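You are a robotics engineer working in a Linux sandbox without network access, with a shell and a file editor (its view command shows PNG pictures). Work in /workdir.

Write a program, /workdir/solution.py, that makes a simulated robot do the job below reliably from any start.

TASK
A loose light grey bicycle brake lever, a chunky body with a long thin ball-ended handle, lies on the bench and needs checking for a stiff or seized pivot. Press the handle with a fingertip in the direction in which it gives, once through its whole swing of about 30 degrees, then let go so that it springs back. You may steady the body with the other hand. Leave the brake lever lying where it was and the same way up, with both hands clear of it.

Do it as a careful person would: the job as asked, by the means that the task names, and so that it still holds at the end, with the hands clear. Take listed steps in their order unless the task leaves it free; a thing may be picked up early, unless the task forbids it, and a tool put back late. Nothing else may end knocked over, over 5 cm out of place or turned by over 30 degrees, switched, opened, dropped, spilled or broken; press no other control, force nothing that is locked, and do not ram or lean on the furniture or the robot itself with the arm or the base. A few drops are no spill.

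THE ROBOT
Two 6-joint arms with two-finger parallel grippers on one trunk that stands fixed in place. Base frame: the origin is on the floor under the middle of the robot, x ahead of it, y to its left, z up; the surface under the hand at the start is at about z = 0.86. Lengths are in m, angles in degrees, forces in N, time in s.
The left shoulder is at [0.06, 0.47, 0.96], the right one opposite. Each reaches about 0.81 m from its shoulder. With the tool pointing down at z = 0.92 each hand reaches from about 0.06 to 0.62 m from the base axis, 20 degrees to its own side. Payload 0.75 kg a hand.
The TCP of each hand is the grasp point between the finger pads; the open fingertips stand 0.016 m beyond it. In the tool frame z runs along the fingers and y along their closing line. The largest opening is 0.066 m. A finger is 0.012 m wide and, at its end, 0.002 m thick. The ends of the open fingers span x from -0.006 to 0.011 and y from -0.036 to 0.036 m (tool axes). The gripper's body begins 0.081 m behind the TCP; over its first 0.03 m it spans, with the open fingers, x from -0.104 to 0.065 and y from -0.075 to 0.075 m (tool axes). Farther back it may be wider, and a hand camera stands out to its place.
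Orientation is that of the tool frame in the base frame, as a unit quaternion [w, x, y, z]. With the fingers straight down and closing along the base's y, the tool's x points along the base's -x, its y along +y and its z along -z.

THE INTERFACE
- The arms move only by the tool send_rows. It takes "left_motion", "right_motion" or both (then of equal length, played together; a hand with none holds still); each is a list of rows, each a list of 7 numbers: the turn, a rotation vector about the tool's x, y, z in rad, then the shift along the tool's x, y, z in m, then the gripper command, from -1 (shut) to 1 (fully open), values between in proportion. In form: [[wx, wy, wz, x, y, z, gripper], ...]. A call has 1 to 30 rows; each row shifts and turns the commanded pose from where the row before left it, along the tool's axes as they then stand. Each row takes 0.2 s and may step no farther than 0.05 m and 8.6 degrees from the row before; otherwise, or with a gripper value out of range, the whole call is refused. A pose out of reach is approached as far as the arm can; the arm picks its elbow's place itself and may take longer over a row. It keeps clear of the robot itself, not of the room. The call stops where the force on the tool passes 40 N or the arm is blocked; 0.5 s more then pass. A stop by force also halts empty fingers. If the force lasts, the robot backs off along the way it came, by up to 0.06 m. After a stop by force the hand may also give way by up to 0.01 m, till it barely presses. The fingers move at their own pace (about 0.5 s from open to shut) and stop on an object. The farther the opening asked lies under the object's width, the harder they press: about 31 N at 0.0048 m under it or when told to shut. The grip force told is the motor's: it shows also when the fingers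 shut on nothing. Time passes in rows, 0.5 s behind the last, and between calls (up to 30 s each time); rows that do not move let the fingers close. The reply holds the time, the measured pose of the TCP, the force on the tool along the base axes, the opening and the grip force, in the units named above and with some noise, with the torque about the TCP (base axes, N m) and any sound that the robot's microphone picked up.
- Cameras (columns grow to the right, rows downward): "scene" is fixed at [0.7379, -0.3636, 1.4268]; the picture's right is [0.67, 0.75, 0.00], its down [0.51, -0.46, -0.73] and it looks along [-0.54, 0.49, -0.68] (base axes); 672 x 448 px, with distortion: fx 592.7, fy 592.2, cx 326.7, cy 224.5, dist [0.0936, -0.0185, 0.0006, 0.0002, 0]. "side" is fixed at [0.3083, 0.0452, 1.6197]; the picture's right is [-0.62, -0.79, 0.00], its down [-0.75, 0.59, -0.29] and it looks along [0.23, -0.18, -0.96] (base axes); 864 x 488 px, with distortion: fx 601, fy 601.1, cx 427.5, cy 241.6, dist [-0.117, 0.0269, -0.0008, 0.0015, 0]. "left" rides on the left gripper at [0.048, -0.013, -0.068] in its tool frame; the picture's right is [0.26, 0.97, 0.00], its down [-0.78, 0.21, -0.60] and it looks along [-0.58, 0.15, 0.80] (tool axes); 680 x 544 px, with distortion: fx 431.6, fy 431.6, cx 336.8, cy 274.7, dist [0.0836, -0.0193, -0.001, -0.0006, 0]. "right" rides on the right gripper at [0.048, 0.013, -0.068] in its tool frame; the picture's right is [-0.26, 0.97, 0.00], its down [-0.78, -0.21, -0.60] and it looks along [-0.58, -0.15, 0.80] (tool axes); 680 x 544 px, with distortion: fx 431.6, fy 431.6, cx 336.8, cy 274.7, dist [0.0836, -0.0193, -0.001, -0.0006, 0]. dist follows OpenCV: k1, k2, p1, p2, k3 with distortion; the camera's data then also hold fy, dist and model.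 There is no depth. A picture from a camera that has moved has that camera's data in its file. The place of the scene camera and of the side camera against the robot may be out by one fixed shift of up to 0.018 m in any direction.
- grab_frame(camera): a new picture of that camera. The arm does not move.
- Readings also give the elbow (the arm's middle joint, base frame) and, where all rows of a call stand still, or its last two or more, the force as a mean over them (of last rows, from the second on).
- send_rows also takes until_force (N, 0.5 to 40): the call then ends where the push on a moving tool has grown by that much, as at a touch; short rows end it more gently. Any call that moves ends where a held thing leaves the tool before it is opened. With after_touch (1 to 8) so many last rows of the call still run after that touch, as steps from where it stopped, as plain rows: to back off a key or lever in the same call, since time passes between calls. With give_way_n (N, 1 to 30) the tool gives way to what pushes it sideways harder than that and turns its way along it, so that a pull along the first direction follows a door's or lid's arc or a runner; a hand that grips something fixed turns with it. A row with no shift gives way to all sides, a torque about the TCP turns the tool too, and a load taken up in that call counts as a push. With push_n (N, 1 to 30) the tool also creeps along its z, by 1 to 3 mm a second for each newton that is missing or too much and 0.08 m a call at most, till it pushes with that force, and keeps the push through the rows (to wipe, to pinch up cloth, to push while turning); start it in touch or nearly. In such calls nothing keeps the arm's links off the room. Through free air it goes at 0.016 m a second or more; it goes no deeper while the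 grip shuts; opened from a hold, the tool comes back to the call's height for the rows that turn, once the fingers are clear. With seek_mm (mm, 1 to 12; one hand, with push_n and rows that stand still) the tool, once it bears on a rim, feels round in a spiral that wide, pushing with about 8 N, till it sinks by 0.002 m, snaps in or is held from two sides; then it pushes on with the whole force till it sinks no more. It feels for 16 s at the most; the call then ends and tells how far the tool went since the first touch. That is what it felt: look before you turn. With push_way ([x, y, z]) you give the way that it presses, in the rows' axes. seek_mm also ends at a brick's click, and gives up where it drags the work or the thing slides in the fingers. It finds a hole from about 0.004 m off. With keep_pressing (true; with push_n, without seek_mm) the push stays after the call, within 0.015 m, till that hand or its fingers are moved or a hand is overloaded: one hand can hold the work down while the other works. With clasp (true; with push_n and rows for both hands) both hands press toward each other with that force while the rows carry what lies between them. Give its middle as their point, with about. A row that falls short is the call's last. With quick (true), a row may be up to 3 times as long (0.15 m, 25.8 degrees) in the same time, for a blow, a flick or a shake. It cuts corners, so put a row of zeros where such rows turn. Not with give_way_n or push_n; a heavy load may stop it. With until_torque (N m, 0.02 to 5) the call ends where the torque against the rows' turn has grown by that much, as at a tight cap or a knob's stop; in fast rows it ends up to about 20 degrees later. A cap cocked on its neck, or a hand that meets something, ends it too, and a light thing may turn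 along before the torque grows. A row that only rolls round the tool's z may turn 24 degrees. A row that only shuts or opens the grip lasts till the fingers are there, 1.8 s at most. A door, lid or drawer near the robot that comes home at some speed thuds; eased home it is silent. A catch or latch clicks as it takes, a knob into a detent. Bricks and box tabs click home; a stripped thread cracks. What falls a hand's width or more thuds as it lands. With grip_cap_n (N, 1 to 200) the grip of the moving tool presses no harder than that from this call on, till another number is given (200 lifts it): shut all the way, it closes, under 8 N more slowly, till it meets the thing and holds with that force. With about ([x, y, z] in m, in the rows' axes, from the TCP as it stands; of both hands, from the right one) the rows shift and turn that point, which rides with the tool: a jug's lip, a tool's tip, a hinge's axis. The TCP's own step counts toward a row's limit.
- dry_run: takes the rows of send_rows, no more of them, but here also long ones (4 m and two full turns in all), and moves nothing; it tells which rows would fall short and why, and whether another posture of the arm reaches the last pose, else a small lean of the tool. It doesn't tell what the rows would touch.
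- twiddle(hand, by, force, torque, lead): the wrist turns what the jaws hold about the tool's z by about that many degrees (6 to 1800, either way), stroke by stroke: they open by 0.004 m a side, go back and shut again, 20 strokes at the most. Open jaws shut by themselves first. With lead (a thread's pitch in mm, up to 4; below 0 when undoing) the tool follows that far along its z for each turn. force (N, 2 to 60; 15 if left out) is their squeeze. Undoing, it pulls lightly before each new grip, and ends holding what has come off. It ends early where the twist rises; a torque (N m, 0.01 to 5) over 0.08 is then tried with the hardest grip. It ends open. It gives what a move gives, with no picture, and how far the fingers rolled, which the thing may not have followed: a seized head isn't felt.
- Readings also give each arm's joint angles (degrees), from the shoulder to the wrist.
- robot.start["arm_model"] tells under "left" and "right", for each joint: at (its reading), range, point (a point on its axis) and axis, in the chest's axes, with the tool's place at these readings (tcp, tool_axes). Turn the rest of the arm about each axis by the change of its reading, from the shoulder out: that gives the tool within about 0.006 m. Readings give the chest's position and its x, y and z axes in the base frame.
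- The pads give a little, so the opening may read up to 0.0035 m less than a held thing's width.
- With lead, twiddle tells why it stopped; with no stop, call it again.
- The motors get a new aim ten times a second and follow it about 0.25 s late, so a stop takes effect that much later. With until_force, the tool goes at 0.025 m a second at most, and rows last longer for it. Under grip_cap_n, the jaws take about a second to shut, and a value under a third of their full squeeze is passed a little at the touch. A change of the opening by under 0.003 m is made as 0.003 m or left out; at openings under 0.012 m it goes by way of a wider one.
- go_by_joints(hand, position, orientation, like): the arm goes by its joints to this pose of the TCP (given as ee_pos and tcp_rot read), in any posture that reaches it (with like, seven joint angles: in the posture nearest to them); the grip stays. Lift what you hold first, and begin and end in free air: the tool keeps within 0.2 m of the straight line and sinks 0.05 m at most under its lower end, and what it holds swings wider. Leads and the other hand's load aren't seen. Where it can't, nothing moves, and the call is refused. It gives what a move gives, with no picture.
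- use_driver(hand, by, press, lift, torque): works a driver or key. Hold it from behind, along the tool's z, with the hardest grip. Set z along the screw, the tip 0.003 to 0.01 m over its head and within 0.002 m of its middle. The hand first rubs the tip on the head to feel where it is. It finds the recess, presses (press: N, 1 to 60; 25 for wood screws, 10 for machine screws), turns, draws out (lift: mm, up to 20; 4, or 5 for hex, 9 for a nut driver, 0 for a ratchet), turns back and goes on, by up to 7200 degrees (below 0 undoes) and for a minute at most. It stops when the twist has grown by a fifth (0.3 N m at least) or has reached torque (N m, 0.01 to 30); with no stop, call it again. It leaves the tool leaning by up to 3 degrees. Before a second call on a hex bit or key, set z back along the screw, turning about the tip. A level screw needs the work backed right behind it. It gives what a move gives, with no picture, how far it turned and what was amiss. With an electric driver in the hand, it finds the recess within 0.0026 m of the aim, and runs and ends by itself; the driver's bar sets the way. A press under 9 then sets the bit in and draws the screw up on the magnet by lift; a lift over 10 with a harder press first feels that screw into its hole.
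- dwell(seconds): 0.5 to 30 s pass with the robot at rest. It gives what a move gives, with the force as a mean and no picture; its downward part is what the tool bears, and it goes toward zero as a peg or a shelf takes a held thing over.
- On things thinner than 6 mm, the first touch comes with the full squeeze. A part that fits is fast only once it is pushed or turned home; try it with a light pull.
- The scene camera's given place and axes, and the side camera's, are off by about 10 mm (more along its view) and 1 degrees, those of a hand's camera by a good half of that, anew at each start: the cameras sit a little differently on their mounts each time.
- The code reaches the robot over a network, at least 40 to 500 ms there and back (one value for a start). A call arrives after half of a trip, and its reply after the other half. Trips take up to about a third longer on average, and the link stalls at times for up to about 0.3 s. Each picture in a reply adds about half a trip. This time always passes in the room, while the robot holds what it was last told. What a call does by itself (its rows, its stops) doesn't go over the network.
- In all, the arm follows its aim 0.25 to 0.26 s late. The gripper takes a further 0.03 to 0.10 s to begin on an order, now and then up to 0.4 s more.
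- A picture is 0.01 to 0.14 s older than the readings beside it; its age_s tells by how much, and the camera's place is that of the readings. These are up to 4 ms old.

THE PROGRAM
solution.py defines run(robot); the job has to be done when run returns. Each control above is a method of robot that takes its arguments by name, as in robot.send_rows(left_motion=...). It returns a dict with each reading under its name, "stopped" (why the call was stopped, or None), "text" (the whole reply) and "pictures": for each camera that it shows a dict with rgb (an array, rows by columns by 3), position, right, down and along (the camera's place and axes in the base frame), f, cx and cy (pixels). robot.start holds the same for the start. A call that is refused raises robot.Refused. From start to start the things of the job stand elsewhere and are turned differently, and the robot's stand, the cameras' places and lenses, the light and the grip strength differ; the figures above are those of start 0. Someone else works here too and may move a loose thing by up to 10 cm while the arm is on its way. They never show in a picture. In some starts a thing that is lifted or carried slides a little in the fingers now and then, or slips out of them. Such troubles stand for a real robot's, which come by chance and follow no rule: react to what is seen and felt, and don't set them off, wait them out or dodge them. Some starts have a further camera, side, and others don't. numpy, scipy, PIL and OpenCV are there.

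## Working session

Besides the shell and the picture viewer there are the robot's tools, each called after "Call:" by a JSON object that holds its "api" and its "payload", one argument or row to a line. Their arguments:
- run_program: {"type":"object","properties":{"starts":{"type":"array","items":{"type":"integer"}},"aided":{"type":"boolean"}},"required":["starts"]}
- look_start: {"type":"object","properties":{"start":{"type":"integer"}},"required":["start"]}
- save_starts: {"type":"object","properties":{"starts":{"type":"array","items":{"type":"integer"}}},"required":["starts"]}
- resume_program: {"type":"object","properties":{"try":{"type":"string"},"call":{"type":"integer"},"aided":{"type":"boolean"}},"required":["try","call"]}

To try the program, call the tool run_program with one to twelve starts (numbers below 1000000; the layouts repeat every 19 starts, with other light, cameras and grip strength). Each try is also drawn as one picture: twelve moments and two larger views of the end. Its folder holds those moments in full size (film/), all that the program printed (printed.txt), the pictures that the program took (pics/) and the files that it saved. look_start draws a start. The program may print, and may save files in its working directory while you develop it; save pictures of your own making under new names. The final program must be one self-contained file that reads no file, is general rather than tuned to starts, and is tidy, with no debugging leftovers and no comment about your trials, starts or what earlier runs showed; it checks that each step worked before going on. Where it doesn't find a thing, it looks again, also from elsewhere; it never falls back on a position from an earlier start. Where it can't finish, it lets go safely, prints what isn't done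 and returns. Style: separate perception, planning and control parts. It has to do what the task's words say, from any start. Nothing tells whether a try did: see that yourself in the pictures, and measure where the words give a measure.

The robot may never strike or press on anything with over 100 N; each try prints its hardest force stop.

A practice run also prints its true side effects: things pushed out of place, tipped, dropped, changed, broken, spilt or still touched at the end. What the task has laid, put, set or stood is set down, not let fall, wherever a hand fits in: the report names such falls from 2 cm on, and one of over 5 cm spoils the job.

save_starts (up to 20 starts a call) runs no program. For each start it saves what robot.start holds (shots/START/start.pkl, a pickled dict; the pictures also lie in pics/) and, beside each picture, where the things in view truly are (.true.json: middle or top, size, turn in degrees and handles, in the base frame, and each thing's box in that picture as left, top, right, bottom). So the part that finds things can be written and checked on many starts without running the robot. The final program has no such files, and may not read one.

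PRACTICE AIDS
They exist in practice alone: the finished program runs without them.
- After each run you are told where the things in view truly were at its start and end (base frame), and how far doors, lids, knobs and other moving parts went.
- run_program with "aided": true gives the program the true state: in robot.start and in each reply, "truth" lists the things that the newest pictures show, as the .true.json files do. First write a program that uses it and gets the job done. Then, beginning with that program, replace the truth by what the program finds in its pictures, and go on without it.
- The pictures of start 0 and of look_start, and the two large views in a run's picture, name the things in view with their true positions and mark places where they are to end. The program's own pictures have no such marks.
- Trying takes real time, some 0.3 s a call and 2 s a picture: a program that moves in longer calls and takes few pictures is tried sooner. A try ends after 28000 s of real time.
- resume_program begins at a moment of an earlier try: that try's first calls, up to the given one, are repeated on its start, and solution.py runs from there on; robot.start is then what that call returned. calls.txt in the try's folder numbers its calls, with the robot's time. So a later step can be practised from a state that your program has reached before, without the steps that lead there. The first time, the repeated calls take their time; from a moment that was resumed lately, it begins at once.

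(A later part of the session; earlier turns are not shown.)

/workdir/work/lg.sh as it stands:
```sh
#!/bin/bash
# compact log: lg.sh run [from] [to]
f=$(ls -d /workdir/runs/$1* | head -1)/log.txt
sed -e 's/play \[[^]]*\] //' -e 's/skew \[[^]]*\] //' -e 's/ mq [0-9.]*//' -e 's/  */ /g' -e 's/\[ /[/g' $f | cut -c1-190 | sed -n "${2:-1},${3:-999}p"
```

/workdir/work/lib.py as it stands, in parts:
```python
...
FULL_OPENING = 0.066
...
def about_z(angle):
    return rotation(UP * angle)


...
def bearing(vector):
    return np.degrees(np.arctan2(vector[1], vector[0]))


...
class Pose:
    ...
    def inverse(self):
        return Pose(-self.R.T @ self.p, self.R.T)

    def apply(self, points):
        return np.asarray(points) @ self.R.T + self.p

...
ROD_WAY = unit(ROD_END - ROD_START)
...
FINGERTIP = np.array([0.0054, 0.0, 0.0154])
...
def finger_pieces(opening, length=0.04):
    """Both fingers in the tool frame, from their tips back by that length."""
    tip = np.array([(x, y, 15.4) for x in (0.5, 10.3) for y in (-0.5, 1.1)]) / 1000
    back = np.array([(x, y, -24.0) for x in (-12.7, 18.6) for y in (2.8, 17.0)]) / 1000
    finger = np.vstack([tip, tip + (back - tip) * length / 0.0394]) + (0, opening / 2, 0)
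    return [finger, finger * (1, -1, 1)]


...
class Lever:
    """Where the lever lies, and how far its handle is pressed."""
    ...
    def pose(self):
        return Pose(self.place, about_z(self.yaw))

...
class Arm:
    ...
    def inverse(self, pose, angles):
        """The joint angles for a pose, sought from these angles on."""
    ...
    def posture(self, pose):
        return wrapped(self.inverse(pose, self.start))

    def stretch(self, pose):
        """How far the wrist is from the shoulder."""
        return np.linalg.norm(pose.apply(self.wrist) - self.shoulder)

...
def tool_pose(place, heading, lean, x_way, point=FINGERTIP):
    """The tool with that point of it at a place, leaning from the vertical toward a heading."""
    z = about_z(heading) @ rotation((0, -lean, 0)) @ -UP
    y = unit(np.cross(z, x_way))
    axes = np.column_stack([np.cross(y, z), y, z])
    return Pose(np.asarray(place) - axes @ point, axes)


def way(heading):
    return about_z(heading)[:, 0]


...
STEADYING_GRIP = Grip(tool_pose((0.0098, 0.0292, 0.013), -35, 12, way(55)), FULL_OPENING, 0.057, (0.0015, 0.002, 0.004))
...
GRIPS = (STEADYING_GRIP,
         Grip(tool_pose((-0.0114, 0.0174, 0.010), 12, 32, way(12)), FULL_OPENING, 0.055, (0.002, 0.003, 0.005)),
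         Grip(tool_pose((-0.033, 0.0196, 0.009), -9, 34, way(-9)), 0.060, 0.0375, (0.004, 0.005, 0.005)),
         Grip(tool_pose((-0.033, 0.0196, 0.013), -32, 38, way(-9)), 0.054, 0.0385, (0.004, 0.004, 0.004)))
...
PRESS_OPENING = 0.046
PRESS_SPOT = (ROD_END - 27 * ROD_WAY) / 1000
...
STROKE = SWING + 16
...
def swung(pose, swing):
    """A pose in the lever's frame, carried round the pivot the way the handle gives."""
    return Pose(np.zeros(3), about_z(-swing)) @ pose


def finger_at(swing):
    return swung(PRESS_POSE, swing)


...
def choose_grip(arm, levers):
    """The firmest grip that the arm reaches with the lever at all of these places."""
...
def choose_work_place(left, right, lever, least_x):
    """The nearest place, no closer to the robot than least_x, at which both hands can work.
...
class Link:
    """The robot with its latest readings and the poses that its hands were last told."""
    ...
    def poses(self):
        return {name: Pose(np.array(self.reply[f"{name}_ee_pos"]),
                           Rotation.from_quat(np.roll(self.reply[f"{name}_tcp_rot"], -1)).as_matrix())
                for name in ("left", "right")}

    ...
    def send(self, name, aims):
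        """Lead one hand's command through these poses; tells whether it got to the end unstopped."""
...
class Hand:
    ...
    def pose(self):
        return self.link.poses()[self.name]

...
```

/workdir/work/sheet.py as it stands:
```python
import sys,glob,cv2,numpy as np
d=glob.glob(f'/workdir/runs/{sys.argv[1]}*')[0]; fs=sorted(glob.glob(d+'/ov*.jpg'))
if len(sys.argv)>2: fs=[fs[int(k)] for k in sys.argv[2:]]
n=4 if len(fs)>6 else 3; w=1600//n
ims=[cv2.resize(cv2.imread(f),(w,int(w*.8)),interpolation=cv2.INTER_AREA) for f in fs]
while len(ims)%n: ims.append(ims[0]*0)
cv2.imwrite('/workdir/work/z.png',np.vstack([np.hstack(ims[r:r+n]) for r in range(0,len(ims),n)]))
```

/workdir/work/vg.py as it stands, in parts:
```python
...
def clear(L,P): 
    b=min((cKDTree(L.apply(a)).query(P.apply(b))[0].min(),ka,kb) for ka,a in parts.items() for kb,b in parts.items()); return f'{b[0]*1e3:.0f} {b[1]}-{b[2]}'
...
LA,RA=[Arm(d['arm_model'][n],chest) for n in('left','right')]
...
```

```bash
cd /workdir/work && python3 sheet.py 019_start11 28 30 31 33 34 35 && cp z.png z1.png && python3 sheet.py 019_start8 41 43 45 46 48 50 && ./lg.sh 019_start11 60 80 | cut -c1-200; ./lg.sh 019_start8 88 104
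```

```text
 by 8.0 gap -2.8 swing 18.2 slip 0.8 spot [0.3 16.9 -0.4] strain [0.4 0.5 0.4 0.3 0.4 -0.5]
t89 r advance<press<press_handle err [3.2 -1.1 2.9] 0.2 wd 0.396 F [22. 13. -5.] w 47.3 oF [-2. -7. 6.] [0.17, 0.35, -1.2] 0.0589 
 look28 r x1 [418.2 -10.7 856.1] yaw -52.1 sw 0.0 q 0.00 0.89 n273 tip [92.9 -66.6 32. ] c 67.9 T (18.9, [0.413, 0.014, 0.884], -118.0, 3)
 look29 l x1 [406.4 -5.1 864.2] yaw -27.1 sw 19.4 q 0.78 0.80 n346 tip [10.5 28.9 10.7] c -31.7 T (19.0, [0.413, 0.014, 0.884], -118.0, 3)
 by 8.0 gap -3.6 swing 19.4 slip 2.6 spot [-2.1 16.4 2.1] strain [0.7 0.6 0. 0.1 0.8 -0. ]
t92 r advance<press<press_handle err [5.8 -2.1 2.6] 0.8 wd 0.388 F [23. 10. -4.] w 47.6 oF [-2. -6. 7.] [0.13, 0.28, -1.31] 0.0589 
 look30 r x1 [419.8 -12.4 855.7] yaw -58.0 sw 0.0 q 0.00 0.87 n269 tip [92.6 -66.6 32.2] c 69.1 T (24.3, [0.413, 0.014, 0.884], -118.0, 3)
 look31 l x1 [406.2 -5.1 864.1] yaw -27.3 sw 23.7 q 0.79 0.80 n352 tip [10.5 29.1 10.8] c -31.6 T (24.4, [0.413, 0.014, 0.884], -118.0, 3)
 by 8.0 gap -3.6 swing 23.7 slip 2.8 spot [-2.7 16.4 2.4] strain [1. 0.6 0.5 0.1 0.3 0.1]
t96 r advance<press<press_handle err [-9.4 5. 0.7] 1.2 wd 0.383 F [2. 3. 2.] w 46.1 oF [0. 1. -1.] [-0.08, -0.12, -0.02] 0.0536 stopped in row 6 (left hand): the held thing left the tool; th
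 look32 r FAILED x1 [419.8 -12.4 855.7] yaw -74.6 sw 0.0 q 0.00 0.00 n0 tip [94.1 -60.3 30.2] c 81.7 T (-0.0, [0.428, 0.022, 0.885], -101.0, 6)
 look33 r FAILED x9 [419.8 -12.4 855.7] yaw -74.6 sw 0.0 q 0.00 0.00 n0 tip [94.1 -60.3 30.2] c 81.7 T (-0.0, [0.428, 0.022, 0.885], -101.0, 6)
TROUBLE the right hand's camera lost sight of the lever
t100 r back_out<back_off<press_handle err [0.9 2. 10.5] 1.4 wd 0.394 F [2. -0. -11.] w 46.1 
t103 r travel<withdraw<put_back err [-1.7 -0.5 8.7] 1.3 wd 0.372 F [13. 8. 3.] w 46.1 
 fingers l 65.5 0.2 
t108 l back_out<back_off<hold<put_back err [2.7 3.7 1.4] 0.9 wd 0.551 F [0. -0. -7.] w 65.5 
t113 l move<take<hold<put_back err [-0.8 3.4 2.5] 0.5 wd 0.442 F [8. -16. -1.] w 59.7 
 look34 l x1 [418.3 4.6 865.2] yaw -19.5 sw 23.7 q 0.56 0.07 n93 tip [-55.9 17.5 73. ] c -106.9 T (-0.0, [0.427, 0.023, 0.882], -103.0, 0)
t116 l move<steer<close_in<take<hold<put_ err [-2.2 3.1 2. ] 0.8 wd 0.435 F [-1. 4. 4.] w 59.7 
 look35 l x1 [425.1 6. 860.2] yaw -10.7 sw 23.7 q 0.97 0.00 n175 tip [-53.8 29.4 39. ] c -108.2 T (-0.0, [0.427, 0.023, 0.882], -103.0, 0)
 by -12.0 gap -3.0 swing 8.5 slip 4.2 spot [0.3 17.6 -0.2] strain [0.6 0.1 -0.1 0.3 0. 0. ]
t90 r advance<let_go<press_handle err [-1.7 0.9 3.8] 1.0 wd 0.473 F [-8. -7. 1.] w 47.0 oF [-8. -2. 2.] [0.42, 0.31, -0.56] 0.0598 
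 look42 r x1 [453.7 43.9 862. ] yaw -49.6 sw 0.0 q 0.00 0.87 n258 tip [96.5 -67.1 30.3] c 75.4 T (0.7, [0.457, 0.059, 0.883], -134.0, 2)
 look43 l x1 [447.4 45.5 861.5] yaw -42.6 sw 1.9 q 0.62 0.65 n242 tip [12.9 30.6 10.1] c -30.8 T (0.7, [0.457, 0.059, 0.883], -134.0, 2)
 by -12.0 gap -2.7 swing 1.9 slip 3.8 spot [1.3 17.3 0.4] strain [0.3 0.1 -0. 0.1 0. 0. ]
t92 r advance<let_go<press_handle err [-2.3 0.7 3.1] 0.3 wd 0.487 F [-8. -6. 2.] w 46.6 oF [-5. -0. 2.] [0.15, 0.33, -0.34] 0.0583 
 look44 r x1 [457.9 47.8 859.2] yaw -45.2 sw 0.0 q 0.00 0.87 n261 tip [98.5 -68.1 31.8] c 77.7 T (-0.0, [0.462, 0.063, 0.884], -131.0, 4)
 look45 l x1 [446.6 46.6 857.1] yaw -39.7 sw 9.3 q 0.52 0.51 n187 tip [17.1 36.8 14.7] c -32.9 T (-0.0, [0.462, 0.063, 0.884], -131.0, 4)
 by -7.9 gap -2.3 swing 9.3 slip 1.9 spot [2.6 16.4 2.1] strain [0.2 0. -0. 0.1 0. 0. ]
t95 r advance<let_go<press_handle err [-3. -1.7 0.1] 0.5 wd 0.508 F [4. 4. 2.] w 46.1 oF [-6. 6. -1.] [0.08, -0.05, -0.04] 0.054 stopped in row 4 (left hand): the held thing left the tool; t
 look46 r x1 [475.8 52.4 842. ] yaw -37.5 sw 0.0 q 0.00 0.77 n192 tip [91.5 -78.2 45.8] c 80.0 T (-0.0, [0.469, 0.069, 0.887], -120.0, 14)
 look47 l FAILED x1 [450.1 48.5 855.8] yaw -24.7 sw 3.4 q 0.44 0.38 n147 tip [28.1 36. 16.7] c -47.0 T (-0.0, [0.469, 0.069, 0.887], -120.0, 14)
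 look48 l FAILED x9 [450.1 48.5 855.8] yaw -24.7 sw 3.4 q 0.44 0.38 n147 tip [28.1 36. 16.7] c -47.0 T (-0.0, [0.469, 0.069, 0.887], -120.0, 14)
TROUBLE the left hand's camera lost sight of the lever
t98 r back_out<back_off<press_handle err [-1.4 -3.2 -0.4] 0.4 wd 0.511 F [-0. 1. -8.] w 46.1 
 look49 l FAILED x1 [450.4 48.5 856. ] yaw -24.4 sw 3.0 q 0.47 0.38 n156 tip [28.2 35.6 16.6] c -47.3 T (-0.0, [0.469, 0.069, 0.887], -120.0, 14)
 look50 l FAILED x9 [452.6 47.8 856.5] yaw -26.9 sw 7.8 q 0.49 0.39 n178 tip [25.1 36.1 16.5] c -45.3 T (-0.0, [0.469, 0.069, 0.887], -120.0, 14)
```

View /workdir/work/z1.png

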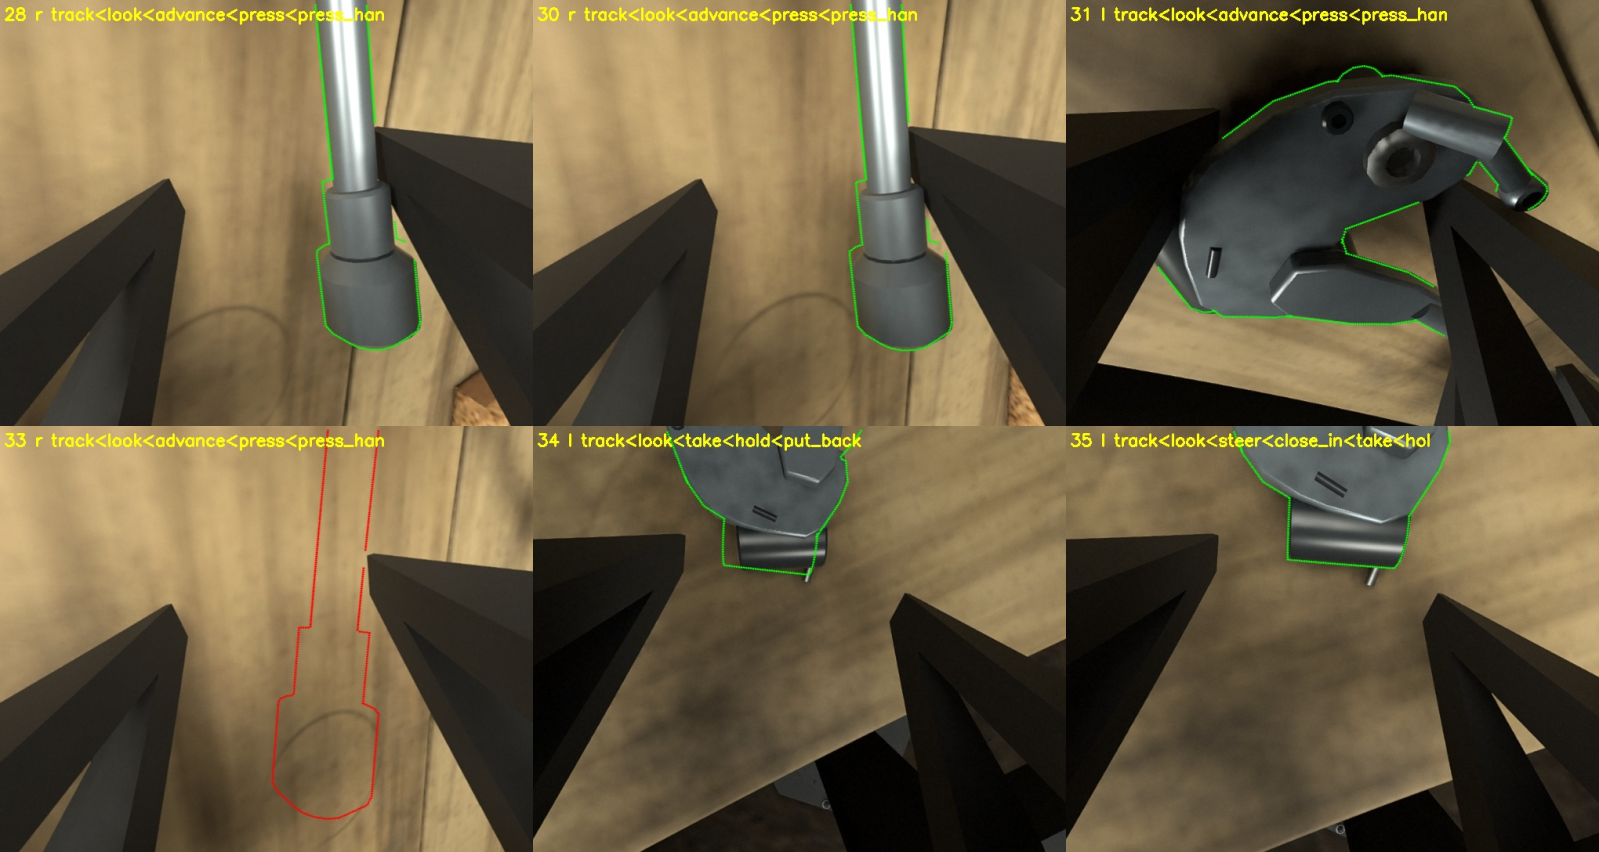

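View /workdir/work/z.png

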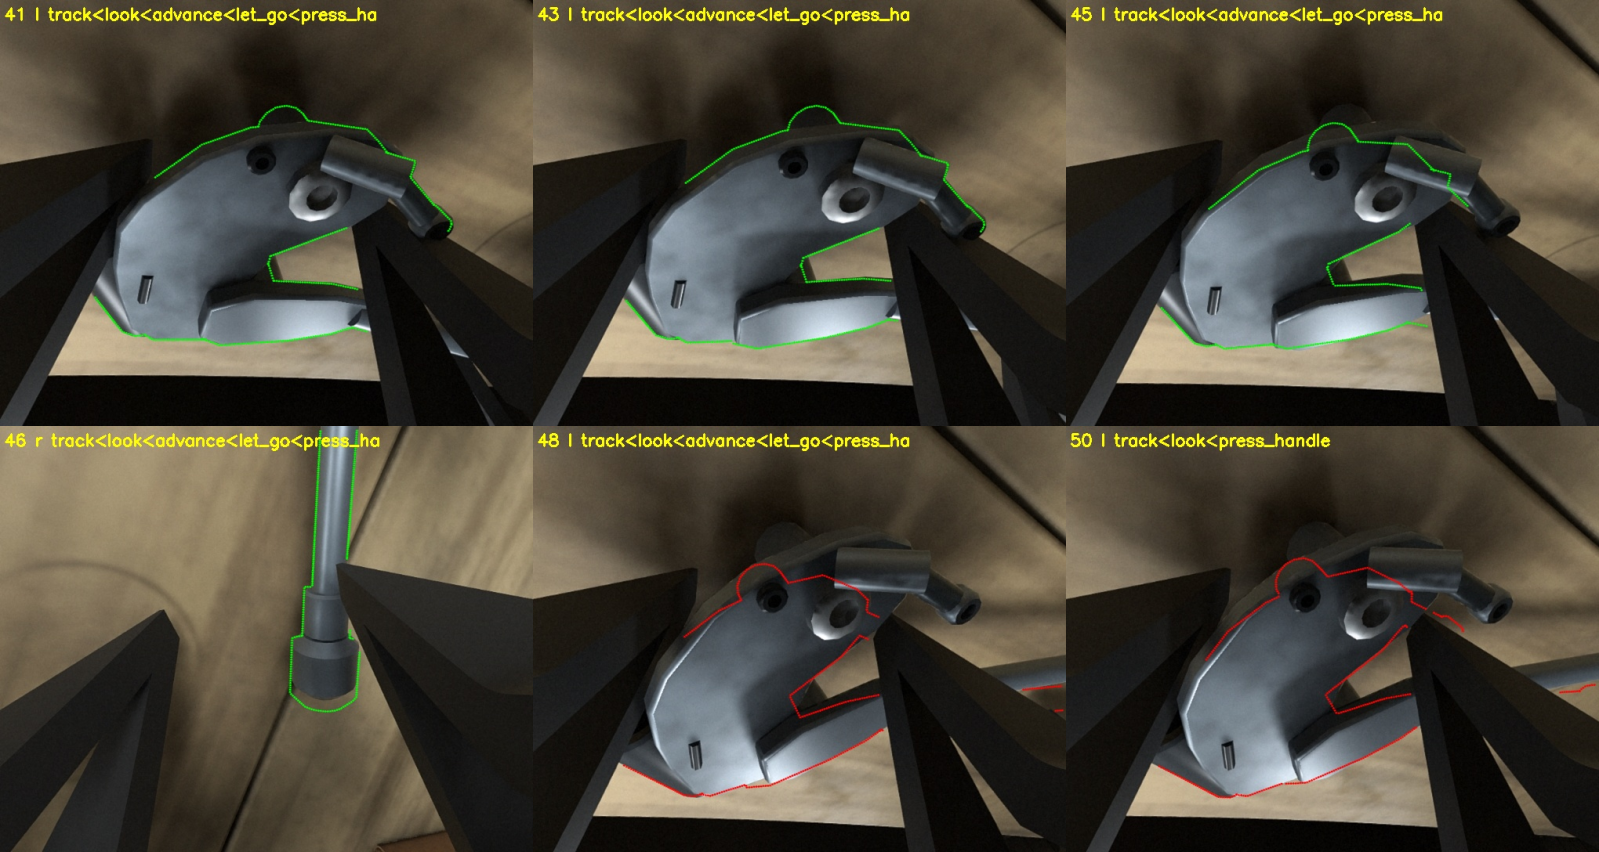

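```bash
cd /workdir/runs/019_start11 && ls | head -60 | tr '\n' ' '; sed -n 50,68p calls.txt | cut -c1-400; ls pics | tail -30 | tr '\n' ' '; cat /workdir/work/exp_common.py | head -60
```

```text
calls.txt film film.png log.pkl log.txt ov00.jpg ov01.jpg ov02.jpg ov03.jpg ov04.jpg ov05.jpg ov06.jpg ov07.jpg ov08.jpg ov09.jpg ov10.jpg ov11.jpg ov12.jpg ov13.jpg ov14.jpg ov15.jpg ov16.jpg ov17.jpg ov18.jpg ov19.jpg ov20.jpg ov21.jpg ov22.jpg ov23.jpg ov24.jpg ov25.jpg ov26.jpg ov27.jpg ov28.jpg ov29.jpg ov30.jpg ov31.jpg ov32.jpg ov33.jpg ov34.jpg ov35.jpg ov36.jpg ov37.jpg ov38.jpg ov39.jpg ov40.jpg pics printed.txt solution.py 50 78.0 s send_rows
51 78.3 s grab_frame
52 78.9 s grab_frame
53 81.9 s send_rows
54 82.2 s grab_frame
55 82.7 s grab_frame
56 85.2 s send_rows
57 85.5 s grab_frame
58 86.0 s grab_frame
59 89.0 s send_rows
60 89.3 s grab_frame
61 89.8 s grab_frame
62 92.3 s send_rows
63 92.6 s grab_frame
64 93.1 s grab_frame
65 95.8 s send_rows
66 96.1 s grab_frame
67 99.5 s send_rows
68 102.9 s send_rows
066_left.json 066_left.png 068_right.json 068_right.png 069_left.json 069_left.png 072_right.json 072_right.png 073_left.json 073_left.png 075_right.json 075_right.png 076_left.json 076_left.png 079_right.json 079_right.png 088_left.json 088_left.png 091_left.json 091_left.png 093_left.json 093_left.png 095_left.json 095_left.png 098_left.json 098_left.png 100_left.json 100_left.png 104_left.json 104_left.png import numpy as np, pickle
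from scipy.spatial.transform import Rotation as Rot
np.set_printoptions(precision=4, suppress=True, linewidth=200)
DOWN=np.diag([-1.,1,-1])
SH={'left':np.array([.06,.47,.96]),'right':np.array([.06,-.47,.96])}
def q2R(q): return Rot.from_quat([q[1],q[2],q[3],q[0]]).as_matrix()
def R2q(R):
    x,y,z,w=Rot.from_matrix(R).as_quat(); return [w,x,y,z]
def rz(d): return Rot.from_euler('z',d,degrees=True).as_matrix()
def ry(d): return Rot.from_euler('y',d,degrees=True).as_matrix()
def rx(d): return Rot.from_euler('x',d,degrees=True).as_matrix()
def ori(az,lean,roll=0): return rz(az)@ry(-lean)@DOWN@rz(roll)
def wristd(h,p,R): return np.linalg.norm(np.array(p)-0.1997*R[:,2]-SH[h])
STD=('time_s','left_','right_','chest')
def extra(r): return [l for l in r['text'].split('\n') if not l.startswith(STD) and 'joints allow' not in l]
class Bot:
    def __init__(s,robot):
        s.r=robot; s.last=robot.start; s.log=[]
        s.cmd={h:(np.array(robot.start[h+'_ee_pos']),q2R(robot.start[h+'_tcp_rot'])) for h in('left','right')}
        s.grip={'left':1.,'right':1.}
    def meas(s,h): return np.array(s.last[h+'_ee_pos']),q2R(s.last[h+'_tcp_rot'])
    def rows(s,h,p,R,n):
        p0,R0=s.cmd[h]; rv=Rot.from_matrix(R0.T@R).as_rotvec()/n; out=[]; Rc=R0
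        for i in range(n):
            out.append([*map(float,rv),*map(float,Rc.T@(p-p0)/n),s.grip[h]]); Rc=Rc@Rot.from_rotvec(rv).as_matrix()
        return out
    def move(s,goals,step=0.025,ang=6,hold=0,**kw):
        n=1
        for h,(p,R) in goals.items():
            n=max(n,int(np.ceil(np.linalg.norm(np.array(p)-s.cmd[h][0])/step)),int(np.ceil(np.degrees(Rot.from_matrix(s.cmd[h][1].T@R).magnitude())/ang)))
        n=min(n,30-hold)
        a={h+'_motion':s.rows(h,np.array(p),R,n)+[[0]*6+[s.grip[h]]]*hold for h,(p,R) in goals.items()}
        s.last=s.r.send_rows(**a,**kw)
        for h,(p,R) in goals.items(): s.cmd[h]=(np.array(p),R)
        s.show(goals)
        if extra(s.last) or s.last['stopped']:
            print('   ',extra(s.last))
            for h in goals:
                if np.linalg.norm(s.meas(h)[0]-s.cmd[h][0])>0.02 or s.last['stopped']: s.cmd[h]=s.meas(h)
        return s.last
    def show(s,hs):
        for h in hs:
            p,R=s.meas(h)
            print('t%.1f'%s.last['time_s'],h,'cmd',s.cmd[h][0].round(3),'wd %.3f'%wristd(h,*s.cmd[h]),'err',((p-s.cmd[h][0])*1e3).round(1),np.degrees(Rot.from_matrix(R@s.cmd[h][1].T).as_rotvec()).round(1),'F',s.last[h+'_wrist_force'],'w',s.last[h+'_width'],s.last[h+'_finger_force'],s.last['stopped'] or '')
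    def snap(s,c,tag=''):
        r=s.r.grab_frame(camera=c); s.log.append((tag,c,r,{k:v for k,v in s.last.items() if k!='pictures'})); return r
    def save(s): pickle.dump(s.log,open('log.pkl','wb'))
```

```bash
cd /workdir/work && cat tplan.py vg.py; cat > x7.py <<'EOF'

def run(robot):
    np.set_printoptions(precision=1, suppress=True, linewidth=220)
    L=Link(robot); L.grips={'right':2*PRESS_OPENING/FULL_OPENING-1,'left':2*0.0543/FULL_OPENING-1}
    piv=Pose(np.array([0.4198,-0.0124,0.86]),np.eye(3))
    for k in range(9):
        r=robot.grab_frame(camera='right'); T={t['name']:t for t in r['truth']}
        cv2.imwrite(f'ov{k:02d}.jpg',np.ascontiguousarray(r['pictures']['right']['rgb'][...,::-1]))
        print(k,L.poses()['right'].p*1e3,L.reply['right_width'],L.reply['left_width'],L.reply['left_moment'],L.reply['stopped'],{n:{a:b for a,b in T[n].items() if a in('centre','now','yaw','tilt')} for n in T if 'brake' in n})
        L.send('right',[piv@Pose(np.zeros(3),about_z(-1.5))@piv.inverse()@L.aims['right']]*3)
EOF
cat lib.py x7.py > ../solution.py
```

```text
import pickle,time,glob,json
exec(open('p0_head.py').read()+open('p1_perc.py').read()+open('p2_plan.py').read())
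np.set_printoptions(precision=0,suppress=True,linewidth=200)
d=pickle.load(open('../shots/0/start.pkl','rb'))
chest=framed(d['chest position'],d['chest axes'])
L,R=[Arm(d['arm_model'][n],chest) for n in('left','right')]
print(L.posture(REST['left']),L.stretch(REST['left']),R.posture(REST['right']),R.stretch(REST['right']))
for c in [(.48,0),(.38,.05),(.48,.05),(.38,0),(.53,.15),(.38,.1),(.53,.1),(.43,.05),(.48,.15),(.53,0),(.53,-.1),(.53,.25),(.45,-.07),(.6,.2),(.3,.1)]:
    lv=Lever(np.array([c[0]+.004,c[1]-.021,.86]),0.)
    t=time.time()
    try:
        w=choose_work_place(L,R,lv,lv.place[0]-.08); g=choose_grip(L,[lv,w])
    except Trouble as e: print(c,e); continue
    print(c,'shift',(w.place-lv.place)[:2]*1e3,'turn',w.yaw,'grip',GRIPS.index(g),'wd home %.3f work %.3f R %.3f %.3f'%(L.stretch(lv.pose@g.pose),L.stretch(w.pose@STEADYING_GRIP.pose),R.stretch(w.pose@finger_at(-6)),R.stretch(w.pose@finger_at(STROKE))),L.posture(w.pose@STEADYING_GRIP.pose),R.posture(w.pose@finger_at(-6)),R.posture(w.pose@finger_at(STROKE)),L.posture(view_pose(L,lv.place))[-1:],'%.1fs'%(time.time()-t))
np.set_printoptions(precision=1)
for f in finger_pieces(PRESS_OPENING): print(PRESS_POSE.apply(f[:4]).mean(0)*1e3)
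print(PRESS_POSE.R*90,bearing(PRESS_POSE.R[:,1]),np.degrees(np.arcsin(PRESS_POSE.R[2,1])))
for g in GRIPS: print([g.pose.apply(f[:4]).mean(0)*1e3 for f in finger_pieces(g.opening)],g.pose.apply([[-.104,y,z] for y in(-.025,.025) for z in(-.081,-.111)])[:,2]*1e3)
import pickle
from lib import *
from scipy.spatial import cKDTree
np.set_printoptions(precision=1,suppress=True,linewidth=200)
def box(a,b):
    return np.stack(np.meshgrid(*[np.linspace(l,h,max(2,int((h-l)/6)+1)) for l,h in zip(a,b)]),-1).reshape(-1,3)/1e3
parts={'slider':box((-30,-75,-115),(30,75,-70)),'cam':box((30,-25,-85),(62,25,-55)),'brk':box((-104,-25,-135),(-30,25,-81)),'wrist':box((-35,-35,-240),(35,35,-115)),'fing':box((-13,-45,-70),(19,45,-20))}
def clear(L,P): 
    b=min((cKDTree(L.apply(a)).query(P.apply(b))[0].min(),ka,kb) for ka,a in parts.items() for kb,b in parts.items()); return f'{b[0]*1e3:.0f} {b[1]}-{b[2]}'
def vgrip(c,al,be,u,v,z):
    """u,v: closing centre at plate level; z: height of the mid fingertip"""
    R=about_z(c)@rotation((-be,0,0))@rotation((0,-al,0))@np.array([[0,1,0],[1,0,0],[0,0,-1.]]).T
    p=about_z(c)@[u/1e3,v/1e3,.026]; p=p+R[:,2]*((z/1e3-.026)/R[2,2])
    return Pose(p-R@FINGERTIP,R)
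d=pickle.load(open('../shots/0/start.pkl','rb'))
chest=framed(d['chest position'],d['chest axes'])
LA,RA=[Arm(d['arm_model'][n],chest) for n in('left','right')]
if __name__=='__main__':
    print(LA.wrist,LA.shoulder,LA.limits)
    for al,be in((0,0),(10,0),(15,0),(10,10),(10,-10),(15,-10)):
        G=vgrip(-35,al,be,-11.5,29.5,13)
        print(al,be,G.R[:,2],[G.apply(f[:4]).mean(0)*1e3 for f in finger_pieces(.066)])
        for hd in(80,100,120):
            PP=tool_pose(PRESS_SPOT,hd,31,-ROD_WAY,point=(FINGERTIP[0],PRESS_OPENING/2-.0058,0))
            print('   ',hd,[clear(G,Pose(np.zeros(3),about_z(-s))@PP) for s in(-6,15,32,42)])
```

Call:
{"api": "resume_program", "payload": {
  "try": "019_start11",
  "call": 62,
  "aided": true
}}

```text
start 11: the program ran to its end; ended at 109 s after 18 calls; force stops 0; side effects: brake lever was pushed out of place; brake lever is still touched; brake lever arm is still touched; picture: runs/020_start11/film.png
truly, at the start (base frame, m): brake lever arm middle [0.549, -0.059, 0.903], turned to -0.0 degrees (shut 0.0, open 30.0); brake lever middle [0.48, 0.0, 0.882], turned -90.0 degrees; spanner middle [0.63, 0.17, 0.864], turned -96.0 degrees; sanding block middle [0.64, -0.28, 0.875], turned -170.0 degrees; hex key middle [0.71, 0.21, 0.862], turned -110.0 degrees; scooter wheel middle [0.71, -0.05, 0.885], turned 180.0 degrees; nut middle [0.69, 0.27, 0.864], turned -140.0 degrees; nut middle [0.69, 0.305, 0.864], turned -160.0 degrees; short mudguard middle [0.44, -0.6, 0.886], turned -92.0 degrees; wheel hub middle [0.77, 0.095, 0.909], turned 180.0 degrees; cross screwdriver middle [0.61, 0.41, 0.875], turned -85.0 degrees
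truly, at the end (base frame, m): brake lever arm middle [0.482, -0.051, 0.895], turned to -0.0 degrees (shut 0.0, open 30.0); brake lever middle [0.428, 0.024, 0.885], turned -104.0 degrees; spanner middle [0.63, 0.17, 0.864], turned -96.0 degrees; scooter wheel middle [0.71, -0.05, 0.885], turned 180.0 degrees; hex key middle [0.71, 0.21, 0.862], turned -110.0 degrees; sanding block middle [0.64, -0.28, 0.875], turned -170.0 degrees; wheel hub middle [0.77, 0.095, 0.909], turned 180.0 degrees; nut middle [0.69, 0.27, 0.864], turned -140.0 degrees; nut middle [0.69, 0.305, 0.864], turned -160.0 degrees; nut middle [0.69, 0.34, 0.864], turned 180.0 degrees; cross screwdriver middle [0.61, 0.41, 0.875], turned -85.0 degrees; grease tin middle [0.77, 0.31, 0.874], turned 180.0 degrees
truly, parts that move: brake lever arm turns from 0 (shut) to 30 (open) degrees: -0 at the start, -0 to 25.8 on the way, -0 at the end; gauge needle turns from 0 (shut) to 240 (open) degrees: -0 at the start, -0 to -0 on the way, -0 at the end
0 [ 407.7 -134.7  899.9] 0.0476 0.0589 [0.13, 0.3, -1.28] None {'brake lever arm': {'centre': [0.416, -0.081, 0.901], 'now': 24.3}, 'brake lever': {'centre': [0.413, 0.014, 0.884], 'yaw': -118.0, 'tilt': 3}}
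1 [ 403.7 -134.9  899.8] 0.0478 0.0589 [0.03, 0.19, -1.32] None {'brake lever arm': {'centre': [0.413, -0.082, 0.901], 'now': 25.7}, 'brake lever': {'centre': [0.412, 0.014, 0.884], 'yaw': -118.0, 'tilt': 3}}
2 [ 399.7 -134.4  901.5] 0.0478 0.0592 [0.05, -0.09, -1.35] None {'brake lever arm': {'centre': [0.479, -0.054, 0.896], 'now': -0.0}, 'brake lever': {'centre': [0.426, 0.022, 0.885], 'yaw': -105.0, 'tilt': 7}}
3 [ 387.9 -128.1  900.1] 0.0461 0.0539 [-0.06, -0.12, -0.02] stopped in row 1 (left hand): the held thing left the tool; the commanded pose is now the measured one {'brake lever arm': {'centre': [0.482, -0.051, 0.896], 'now': -0.0}, 'brake lever': {'centre': [0.428, 0.024, 0.885], 'yaw': -104.0, 'tilt': 7}}
4 [ 385.  -127.8  899.8] 0.0461 0.0539 [0.03, -0.04, 0.0] None {'brake lever arm': {'centre': [0.482, -0.051, 0.896], 'now': -0.0}, 'brake lever': {'centre': [0.428, 0.024, 0.885], 'yaw': -104.0, 'tilt': 7}}
5 [ 384.4 -126.1  900.8] 0.0461 0.0539 [-0.01, -0.07, 0.0] None {'brake lever arm': {'centre': [0.482, -0.051, 0.896], 'now': -0.0}, 'brake lever': {'centre': [0.428, 0.024, 0.885], 'yaw': -104.0, 'tilt': 7}}
6 [ 378.9 -125.8  899.9] 0.0461 0.0539 [-0.02, -0.05, 0.0] None {'brake lever arm': {'centre': [0.482, -0.051, 0.896], 'now': -0.0}, 'brake lever': {'centre': [0.428, 0.024, 0.885], 'yaw': -104.0, 'tilt': 7}}
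7 [ 377.  -124.1  900.7] 0.0461 0.0539 [-0.04, -0.02, 0.01] None {'brake lever arm': {'centre': [0.482, -0.051, 0.896], 'now': -0.0}, 'brake lever': {'centre': [0.428, 0.024, 0.885], 'yaw': -104.0, 'tilt': 7}}
8 [ 373.6 -124.6  899.8] 0.0461 0.0539 [0.0, -0.04, -0.01] None {'brake lever arm': {'centre': [0.482, -0.051, 0.895], 'now': -0.0}, 'brake lever': {'centre': [0.428, 0.024, 0.885], 'yaw': -104.0, 'tilt': 7}}
```

```bash
cd /workdir/work && cat > tp2.py <<'EOF'
import pickle,time
import lib
from lib import *
from vg import clear,LA as L,RA as R
np.set_printoptions(precision=0,suppress=True,linewidth=200)
print(L.limits)
for h,lean in((140,30),(146,25),(146,33),(154,30)):
    lib.PRESS_POSE=PP=tool_pose(PRESS_SPOT,h,lean,-ROD_WAY,point=(FINGERTIP[0],PRESS_OPENING/2-.007,-.008))
    print('==',h,lean,'pad up',np.degrees(np.arcsin(-PP.R[2,1])).round(1),'bearing',round(bearing(-PP.R[:,1])),[PP.apply(f[:4]).mean(0)*1e3 for f in finger_pieces(PRESS_OPENING)],[clear(STEADYING_GRIP.pose,swung(PP,s)) for s in(-6,15,36)], 'brk z',PP.apply([[-.104,y,z] for y in(-.025,.025) for z in(-.081,-.111)])[:,2]*1e3)
    for c in [(.48,0),(.38,.05),(.48,.05),(.38,0),(.53,.15),(.38,.1),(.53,.1),(.53,0),(.53,-.1),(.6,.2)]:
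        lv=Lever(np.array([c[0]+.004,c[1]-.021,.86]),0.)
        try:
            w=choose_work_place(L,R,lv,lv.place[0]-.08); g=choose_grip(L,[lv,w])
        except Trouble as e: print(c,e); continue
        print(c,(w.place-lv.place)[:2]*1e3,w.yaw,'g',GRIPS.index(g),'wd %.3f %.3f R %.3f %.3f'%(L.stretch(lv.pose@g.pose),L.stretch(w.pose@STEADYING_GRIP.pose),R.stretch(w.pose@finger_at(-6)),R.stretch(w.pose@finger_at(STROKE))),L.posture(w.pose@STEADYING_GRIP.pose)[3:],R.posture(w.pose@finger_at(-6))[3:],R.posture(w.pose@finger_at(STROKE))[3:])
EOF
python3 tp2.py
```

```text
[[-175. -104.    2. -175. -105. -175.]
 [ 175.   70.  178.  175.  126.  175.]]
== 140 30 pad up -4.0 bearing -123 [array([100., -48.,  30.]), array([ 75., -87.,  27.])] ['47 slider-cam', '49 slider-cam', '55 slider-cam'] brk z [56. 82. 60. 86.]
(0.48, 0) [-80.  10.] -24.0 g 2 wd 0.532 0.554 R 0.552 0.386 [  2.  67. -98.] [31. 80. 74.] [ 27.  31. 124.]
(0.38, 0.05) [-20. -20.] -18.0 g 0 wd 0.504 0.513 R 0.552 0.383 [ -0.  59. -89.] [30. 81. 73.] [ 28.  32. 121.]
(0.48, 0.05) [-50.   0.] -36.0 g 1 wd 0.545 0.553 R 0.552 0.419 [   6.   68. -117.] [31. 73. 86.] [  9.  29. 157.]
(0.38, 0) [-20. -10.] -12.0 g 0 wd 0.544 0.543 R 0.553 0.371 [ -2.  65. -79.] [29. 85. 65.] [ 35.  37. 103.]
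(0.53, 0.15) there is no place nearby at which both hands reach the lever
(0.38, 0.1) [-10. -10.] -30.0 g 0 wd 0.466 0.480 R 0.550 0.419 [   4.   55. -110.] [31. 72. 87.] [  8.  29. 159.]
(0.53, 0.1) there is no place nearby at which both hands reach the lever
(0.53, 0) there is no place nearby at which both hands reach the lever
(0.53, -0.1) there is no place nearby at which both hands reach the lever
(0.6, 0.2) there is no place nearby at which both hands reach the lever
== 146 25 pad up -0.2 bearing -124 [array([101., -50.,  29.]), array([ 75., -89.,  29.])] ['41 slider-cam', '43 slider-cam', '48 slider-cam'] brk z [70. 97. 70. 97.]
(0.48, 0) [-60.  40.] -36.0 g 2 wd 0.532 0.553 R 0.552 0.423 [   5.   68. -116.] [26. 76. 91.] [ 11.  37. 157.]
(0.38, 0.05) [-10. -10.] -24.0 g 0 wd 0.504 0.513 R 0.554 0.405 [  2.  60. -98.] [25. 80. 83.] [ 19.  38. 140.]
(0.48, 0.05) [-60. -10.] -36.0 g 1 wd 0.545 0.553 R 0.552 0.423 [   5.   68. -116.] [26. 76. 91.] [ 11.  37. 157.]
(0.38, 0) [-10.   0.] -18.0 g 0 wd 0.544 0.542 R 0.553 0.389 [ -1.  64. -88.] [25. 84. 75.] [ 25.  41. 122.]
(0.53, 0.15) there is no place nearby at which both hands reach the lever
(0.38, 0.1) [-20. -20.] -30.0 g 0 wd 0.466 0.481 R 0.550 0.423 [   4.   55. -108.] [26. 75. 92.] [ 10.  36. 159.]
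(0.53, 0.1) there is no place nearby at which both hands reach the lever
(0.53, 0) there is no place nearby at which both hands reach the lever
(0.53, -0.1) there is no place nearby at which both hands reach the lever
(0.6, 0.2) there is no place nearby at which both hands reach the lever
== 146 33 pad up -0.2 bearing -124 [array([ 98., -48.,  30.]), array([ 73., -87.,  30.])] ['50 slider-cam', '53 slider-cam', '58 slider-cam'] brk z [51. 77. 52. 77.]
(0.48, 0) [-60.  40.] -36.0 g 2 wd 0.532 0.553 R 0.546 0.398 [   5.   68. -116.] [34. 75. 86.] [ 20.  25. 148.]
(0.38, 0.05) [-10. -10.] -24.0 g 0 wd 0.504 0.513 R 0.552 0.382 [  2.  60. -98.] [33. 81. 79.] [ 33.  29. 125.]
(0.48, 0.05) [-60.   0.] -36.0 g 1 wd 0.545 0.546 R 0.552 0.405 [   5.   66. -117.] [34. 75. 87.] [ 19.  26. 150.]
(0.38, 0) [-10.   0.] -18.0 g 0 wd 0.544 0.542 R 0.555 0.369 [ -1.  64. -88.] [32. 86. 72.] [ 40.  35. 107.]
(0.53, 0.15) there is no place nearby at which both hands reach the lever
(0.38, 0.1) [-10. -20.] -30.0 g 0 wd 0.466 0.487 R 0.552 0.404 [   4.   56. -109.] [34. 76. 87.] [ 20.  26. 148.]
(0.53, 0.1) there is no place nearby at which both hands reach the lever
(0.53, 0) there is no place nearby at which both hands reach the lever
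(0.53, -0.1) there is no place nearby at which both hands reach the lever
(0.6, 0.2) there is no place nearby at which both hands reach the lever
== 154 30 pad up 4.9 bearing -125 [array([ 98., -50.,  29.]), array([ 72., -88.,  33.])] ['45 slider-cam', '49 slider-cam', '54 slider-cam'] brk z [63. 89. 58. 84.]
(0.48, 0) [-70.  30.] -36.0 g 2 wd 0.532 0.553 R 0.548 0.399 [   5.   68. -114.] [31. 79. 91.] [ 24.  32. 147.]
(0.38, 0.05) [-20. -20.] -24.0 g 0 wd 0.504 0.515 R 0.552 0.385 [  1.  60. -96.] [30. 85. 84.] [ 32.  36. 129.]
(0.48, 0.05) [-60.   0.] -42.0 g 1 wd 0.545 0.550 R 0.544 0.415 [   7.   68. -123.] [31. 75. 97.] [ 15.  30. 164.]
(0.38, 0) [-20. -10.] -18.0 g 0 wd 0.544 0.545 R 0.553 0.373 [ -1.  65. -86.] [28. 89. 76.] [ 36.  41. 113.]
(0.53, 0.15) there is no place nearby at which both hands reach the lever
(0.38, 0.1) [-20. -30.] -30.0 g 0 wd 0.466 0.488 R 0.553 0.404 [   4.   56. -107.] [31. 80. 92.] [ 23.  32. 148.]
(0.53, 0.1) there is no place nearby at which both hands reach the lever
(0.53, 0) there is no place nearby at which both hands reach the lever
(0.53, -0.1) there is no place nearby at which both hands reach the lever
(0.6, 0.2) there is no place nearby at which both hands reach the lever
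```

```bash
cd /workdir/work && cat > tp2.py <<'EOF'
import pickle,time
import lib
from lib import *
from vg import clear,LA as L,RA as R
np.set_printoptions(precision=0,suppress=True,linewidth=200)
PAD=(FINGERTIP[0],PRESS_OPENING/2-.007,-.008)
for h,lean,share in((136,30,.5),(136,36,.5),(130,33,.4),(140,33,.65)):
    def fa(s):
        hd=h-share*s
        return tool_pose(about_z(-s)@PRESS_SPOT,hd,lean,way(hd),PAD)
    lib.finger_at=fa; PP=fa(0)
    print('==',h,lean,share,'rel',h-146,h-146+(1-share)*43,[PP.apply(f[:4]).mean(0)*1e3 for f in finger_pieces(PRESS_OPENING)],[clear(STEADYING_GRIP.pose,fa(s)) for s in(-6,15,36)], 'brk z',PP.apply([[-.104,y,z] for y in(-.025,.025) for z in(-.081,-.111)])[:,2]*1e3)
    for c in [(.48,0),(.38,.05),(.48,.05),(.53,.15),(.53,.1),(.53,0),(.53,-.1),(.6,.2)]:
        lv=Lever(np.array([c[0]+.004,c[1]-.021,.86]),0.)
        try:
            w=choose_work_place(L,R,lv,lv.place[0]-.08); g=choose_grip(L,[lv,w])
        except Trouble as e: print(c,e); continue
        print(c,(w.place-lv.place)[:2]*1e3,w.yaw,'g',GRIPS.index(g),'wd %.3f %.3f R %.3f %.3f'%(L.stretch(lv.pose@g.pose),L.stretch(w.pose@STEADYING_GRIP.pose),R.stretch(w.pose@fa(-6)),R.stretch(w.pose@fa(STROKE))),L.posture(w.pose@STEADYING_GRIP.pose)[3:],R.posture(w.pose@fa(-6))[3:],R.posture(w.pose@fa(STROKE))[3:])
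EOF
python3 tp2.py
```

```text
== 136 30 0.5 rel -10 11.5 [array([102., -48.,  30.]), array([ 69., -81.,  30.])] ['44 slider-cam', '49 slider-cam', '54 slider-cam'] brk z [58. 84. 58. 84.]
(0.48, 0) [-70.  20.] -24.0 g 2 wd 0.532 0.553 R 0.553 0.417 [   2.   67. -100.] [31. 76. 89.] [ 34.  44. 108.]
(0.38, 0.05) [-10. -10.] -18.0 g 0 wd 0.504 0.511 R 0.553 0.415 [  0.  59. -90.] [31. 77. 87.] [ 35.  45. 105.]
(0.48, 0.05) [-40.  10.] -36.0 g 1 wd 0.545 0.553 R 0.555 0.440 [   6.   68. -119.] [ 30.  69. 102.] [ 26.  38. 131.]
(0.53, 0.15) [-70. -50.] -48.0 g 0 wd 0.545 0.552 R 0.553 0.472 [   9.   70. -137.] [ 27.  61. 117.] [ 11.  36. 161.]
(0.53, 0.1) [-70.   0.] -48.0 g 1 wd 0.535 0.552 R 0.553 0.472 [   9.   70. -137.] [ 27.  61. 117.] [ 11.  36. 161.]
(0.53, 0) the lever is out of the left hand's reach
(0.53, -0.1) there is no place nearby at which both hands reach the lever
(0.6, 0.2) there is no place nearby at which both hands reach the lever
== 136 36 0.5 rel -10 11.5 [array([100., -47.,  31.]), array([ 68., -80.,  31.])] ['52 slider-cam', '57 slider-cam', '61 slider-cam'] brk z [45. 69. 45. 69.]
(0.48, 0) [-70.  20.] -24.0 g 2 wd 0.532 0.553 R 0.549 0.404 [   2.   67. -100.] [37. 76. 85.] [45. 41. 97.]
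(0.38, 0.05) [-10. -10.] -18.0 g 0 wd 0.504 0.511 R 0.550 0.403 [  0.  59. -90.] [37. 77. 83.] [45. 43. 94.]
(0.48, 0.05) [-40.  10.] -36.0 g 1 wd 0.545 0.553 R 0.547 0.424 [   6.   68. -119.] [37. 67. 96.] [ 37.  32. 119.]
(0.53, 0.15) [-60. -40.] -48.0 g 0 wd 0.545 0.554 R 0.555 0.468 [   9.   70. -138.] [ 34.  59. 112.] [ 16.  28. 155.]
(0.53, 0.1) [-60.  10.] -48.0 g 0 wd 0.573 0.554 R 0.555 0.468 [   9.   70. -138.] [ 34.  59. 112.] [ 16.  28. 155.]
(0.53, 0) the lever is out of the left hand's reach
(0.53, -0.1) there is no place nearby at which both hands reach the lever
(0.6, 0.2) there is no place nearby at which both hands reach the lever
== 130 33 0.4 rel -16 9.8 [array([102., -47.,  30.]), array([ 67., -77.,  30.])] ['43 slider-cam', '52 slider-cam', '58 slider-cam'] brk z [52. 77. 52. 77.]
(0.48, 0) [-60.  30.] -24.0 g 2 wd 0.532 0.552 R 0.552 0.422 [   2.   67. -101.] [34. 72. 93.] [ 38.  42. 105.]
(0.38, 0.05) [-20. -10.] -12.0 g 0 wd 0.504 0.503 R 0.554 0.417 [ -2.  58. -82.] [34. 77. 87.] [40. 47. 95.]
(0.48, 0.05) [-30.  20.] -36.0 g 1 wd 0.545 0.553 R 0.554 0.445 [   6.   68. -121.] [ 32.  64. 106.] [ 29.  35. 129.]
(0.53, 0.15) [-60. -40.] -48.0 g 0 wd 0.545 0.554 R 0.552 0.477 [   9.   70. -138.] [ 28.  56. 122.] [ 11.  32. 161.]
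(0.53, 0.1) [-70. -10.] -42.0 g 1 wd 0.535 0.553 R 0.552 0.459 [   8.   69. -130.] [ 31.  60. 114.] [ 21.  33. 144.]
(0.53, 0) the lever is out of the left hand's reach
(0.53, -0.1) there is no place nearby at which both hands reach the lever
(0.6, 0.2) there is no place nearby at which both hands reach the lever
== 140 33 0.65 rel -6 9.049999999999999 [array([100., -48.,  30.]), array([ 70., -83.,  30.])] ['51 slider-cam', '53 slider-cam', '58 slider-cam'] brk z [52. 77. 52. 77.]
(0.48, 0) [-60.  40.] -30.0 g 2 wd 0.532 0.548 R 0.555 0.413 [   4.   66. -109.] [34. 75. 89.] [ 35.  36. 117.]
(0.38, 0.05) [-20. -10.] -18.0 g 0 wd 0.504 0.505 R 0.552 0.398 [ -0.  58. -89.] [34. 79. 82.] [ 40.  40. 103.]
(0.48, 0.05) [-50.   0.] -36.0 g 1 wd 0.545 0.553 R 0.545 0.416 [   6.   68. -117.] [34. 70. 94.] [ 30.  32. 129.]
(0.53, 0.15) [-70. -50.] -48.0 g 0 wd 0.545 0.552 R 0.553 0.463 [   9.   70. -137.] [ 32.  63. 109.] [ 10.  30. 164.]
(0.53, 0.1) [-70.   0.] -48.0 g 1 wd 0.535 0.552 R 0.553 0.463 [   9.   70. -137.] [ 32.  63. 109.] [ 10.  30. 164.]
(0.53, 0) the lever is out of the left hand's reach
(0.53, -0.1) there is no place nearby at which both hands reach the lever
(0.6, 0.2) there is no place nearby at which both hands reach the lever
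```

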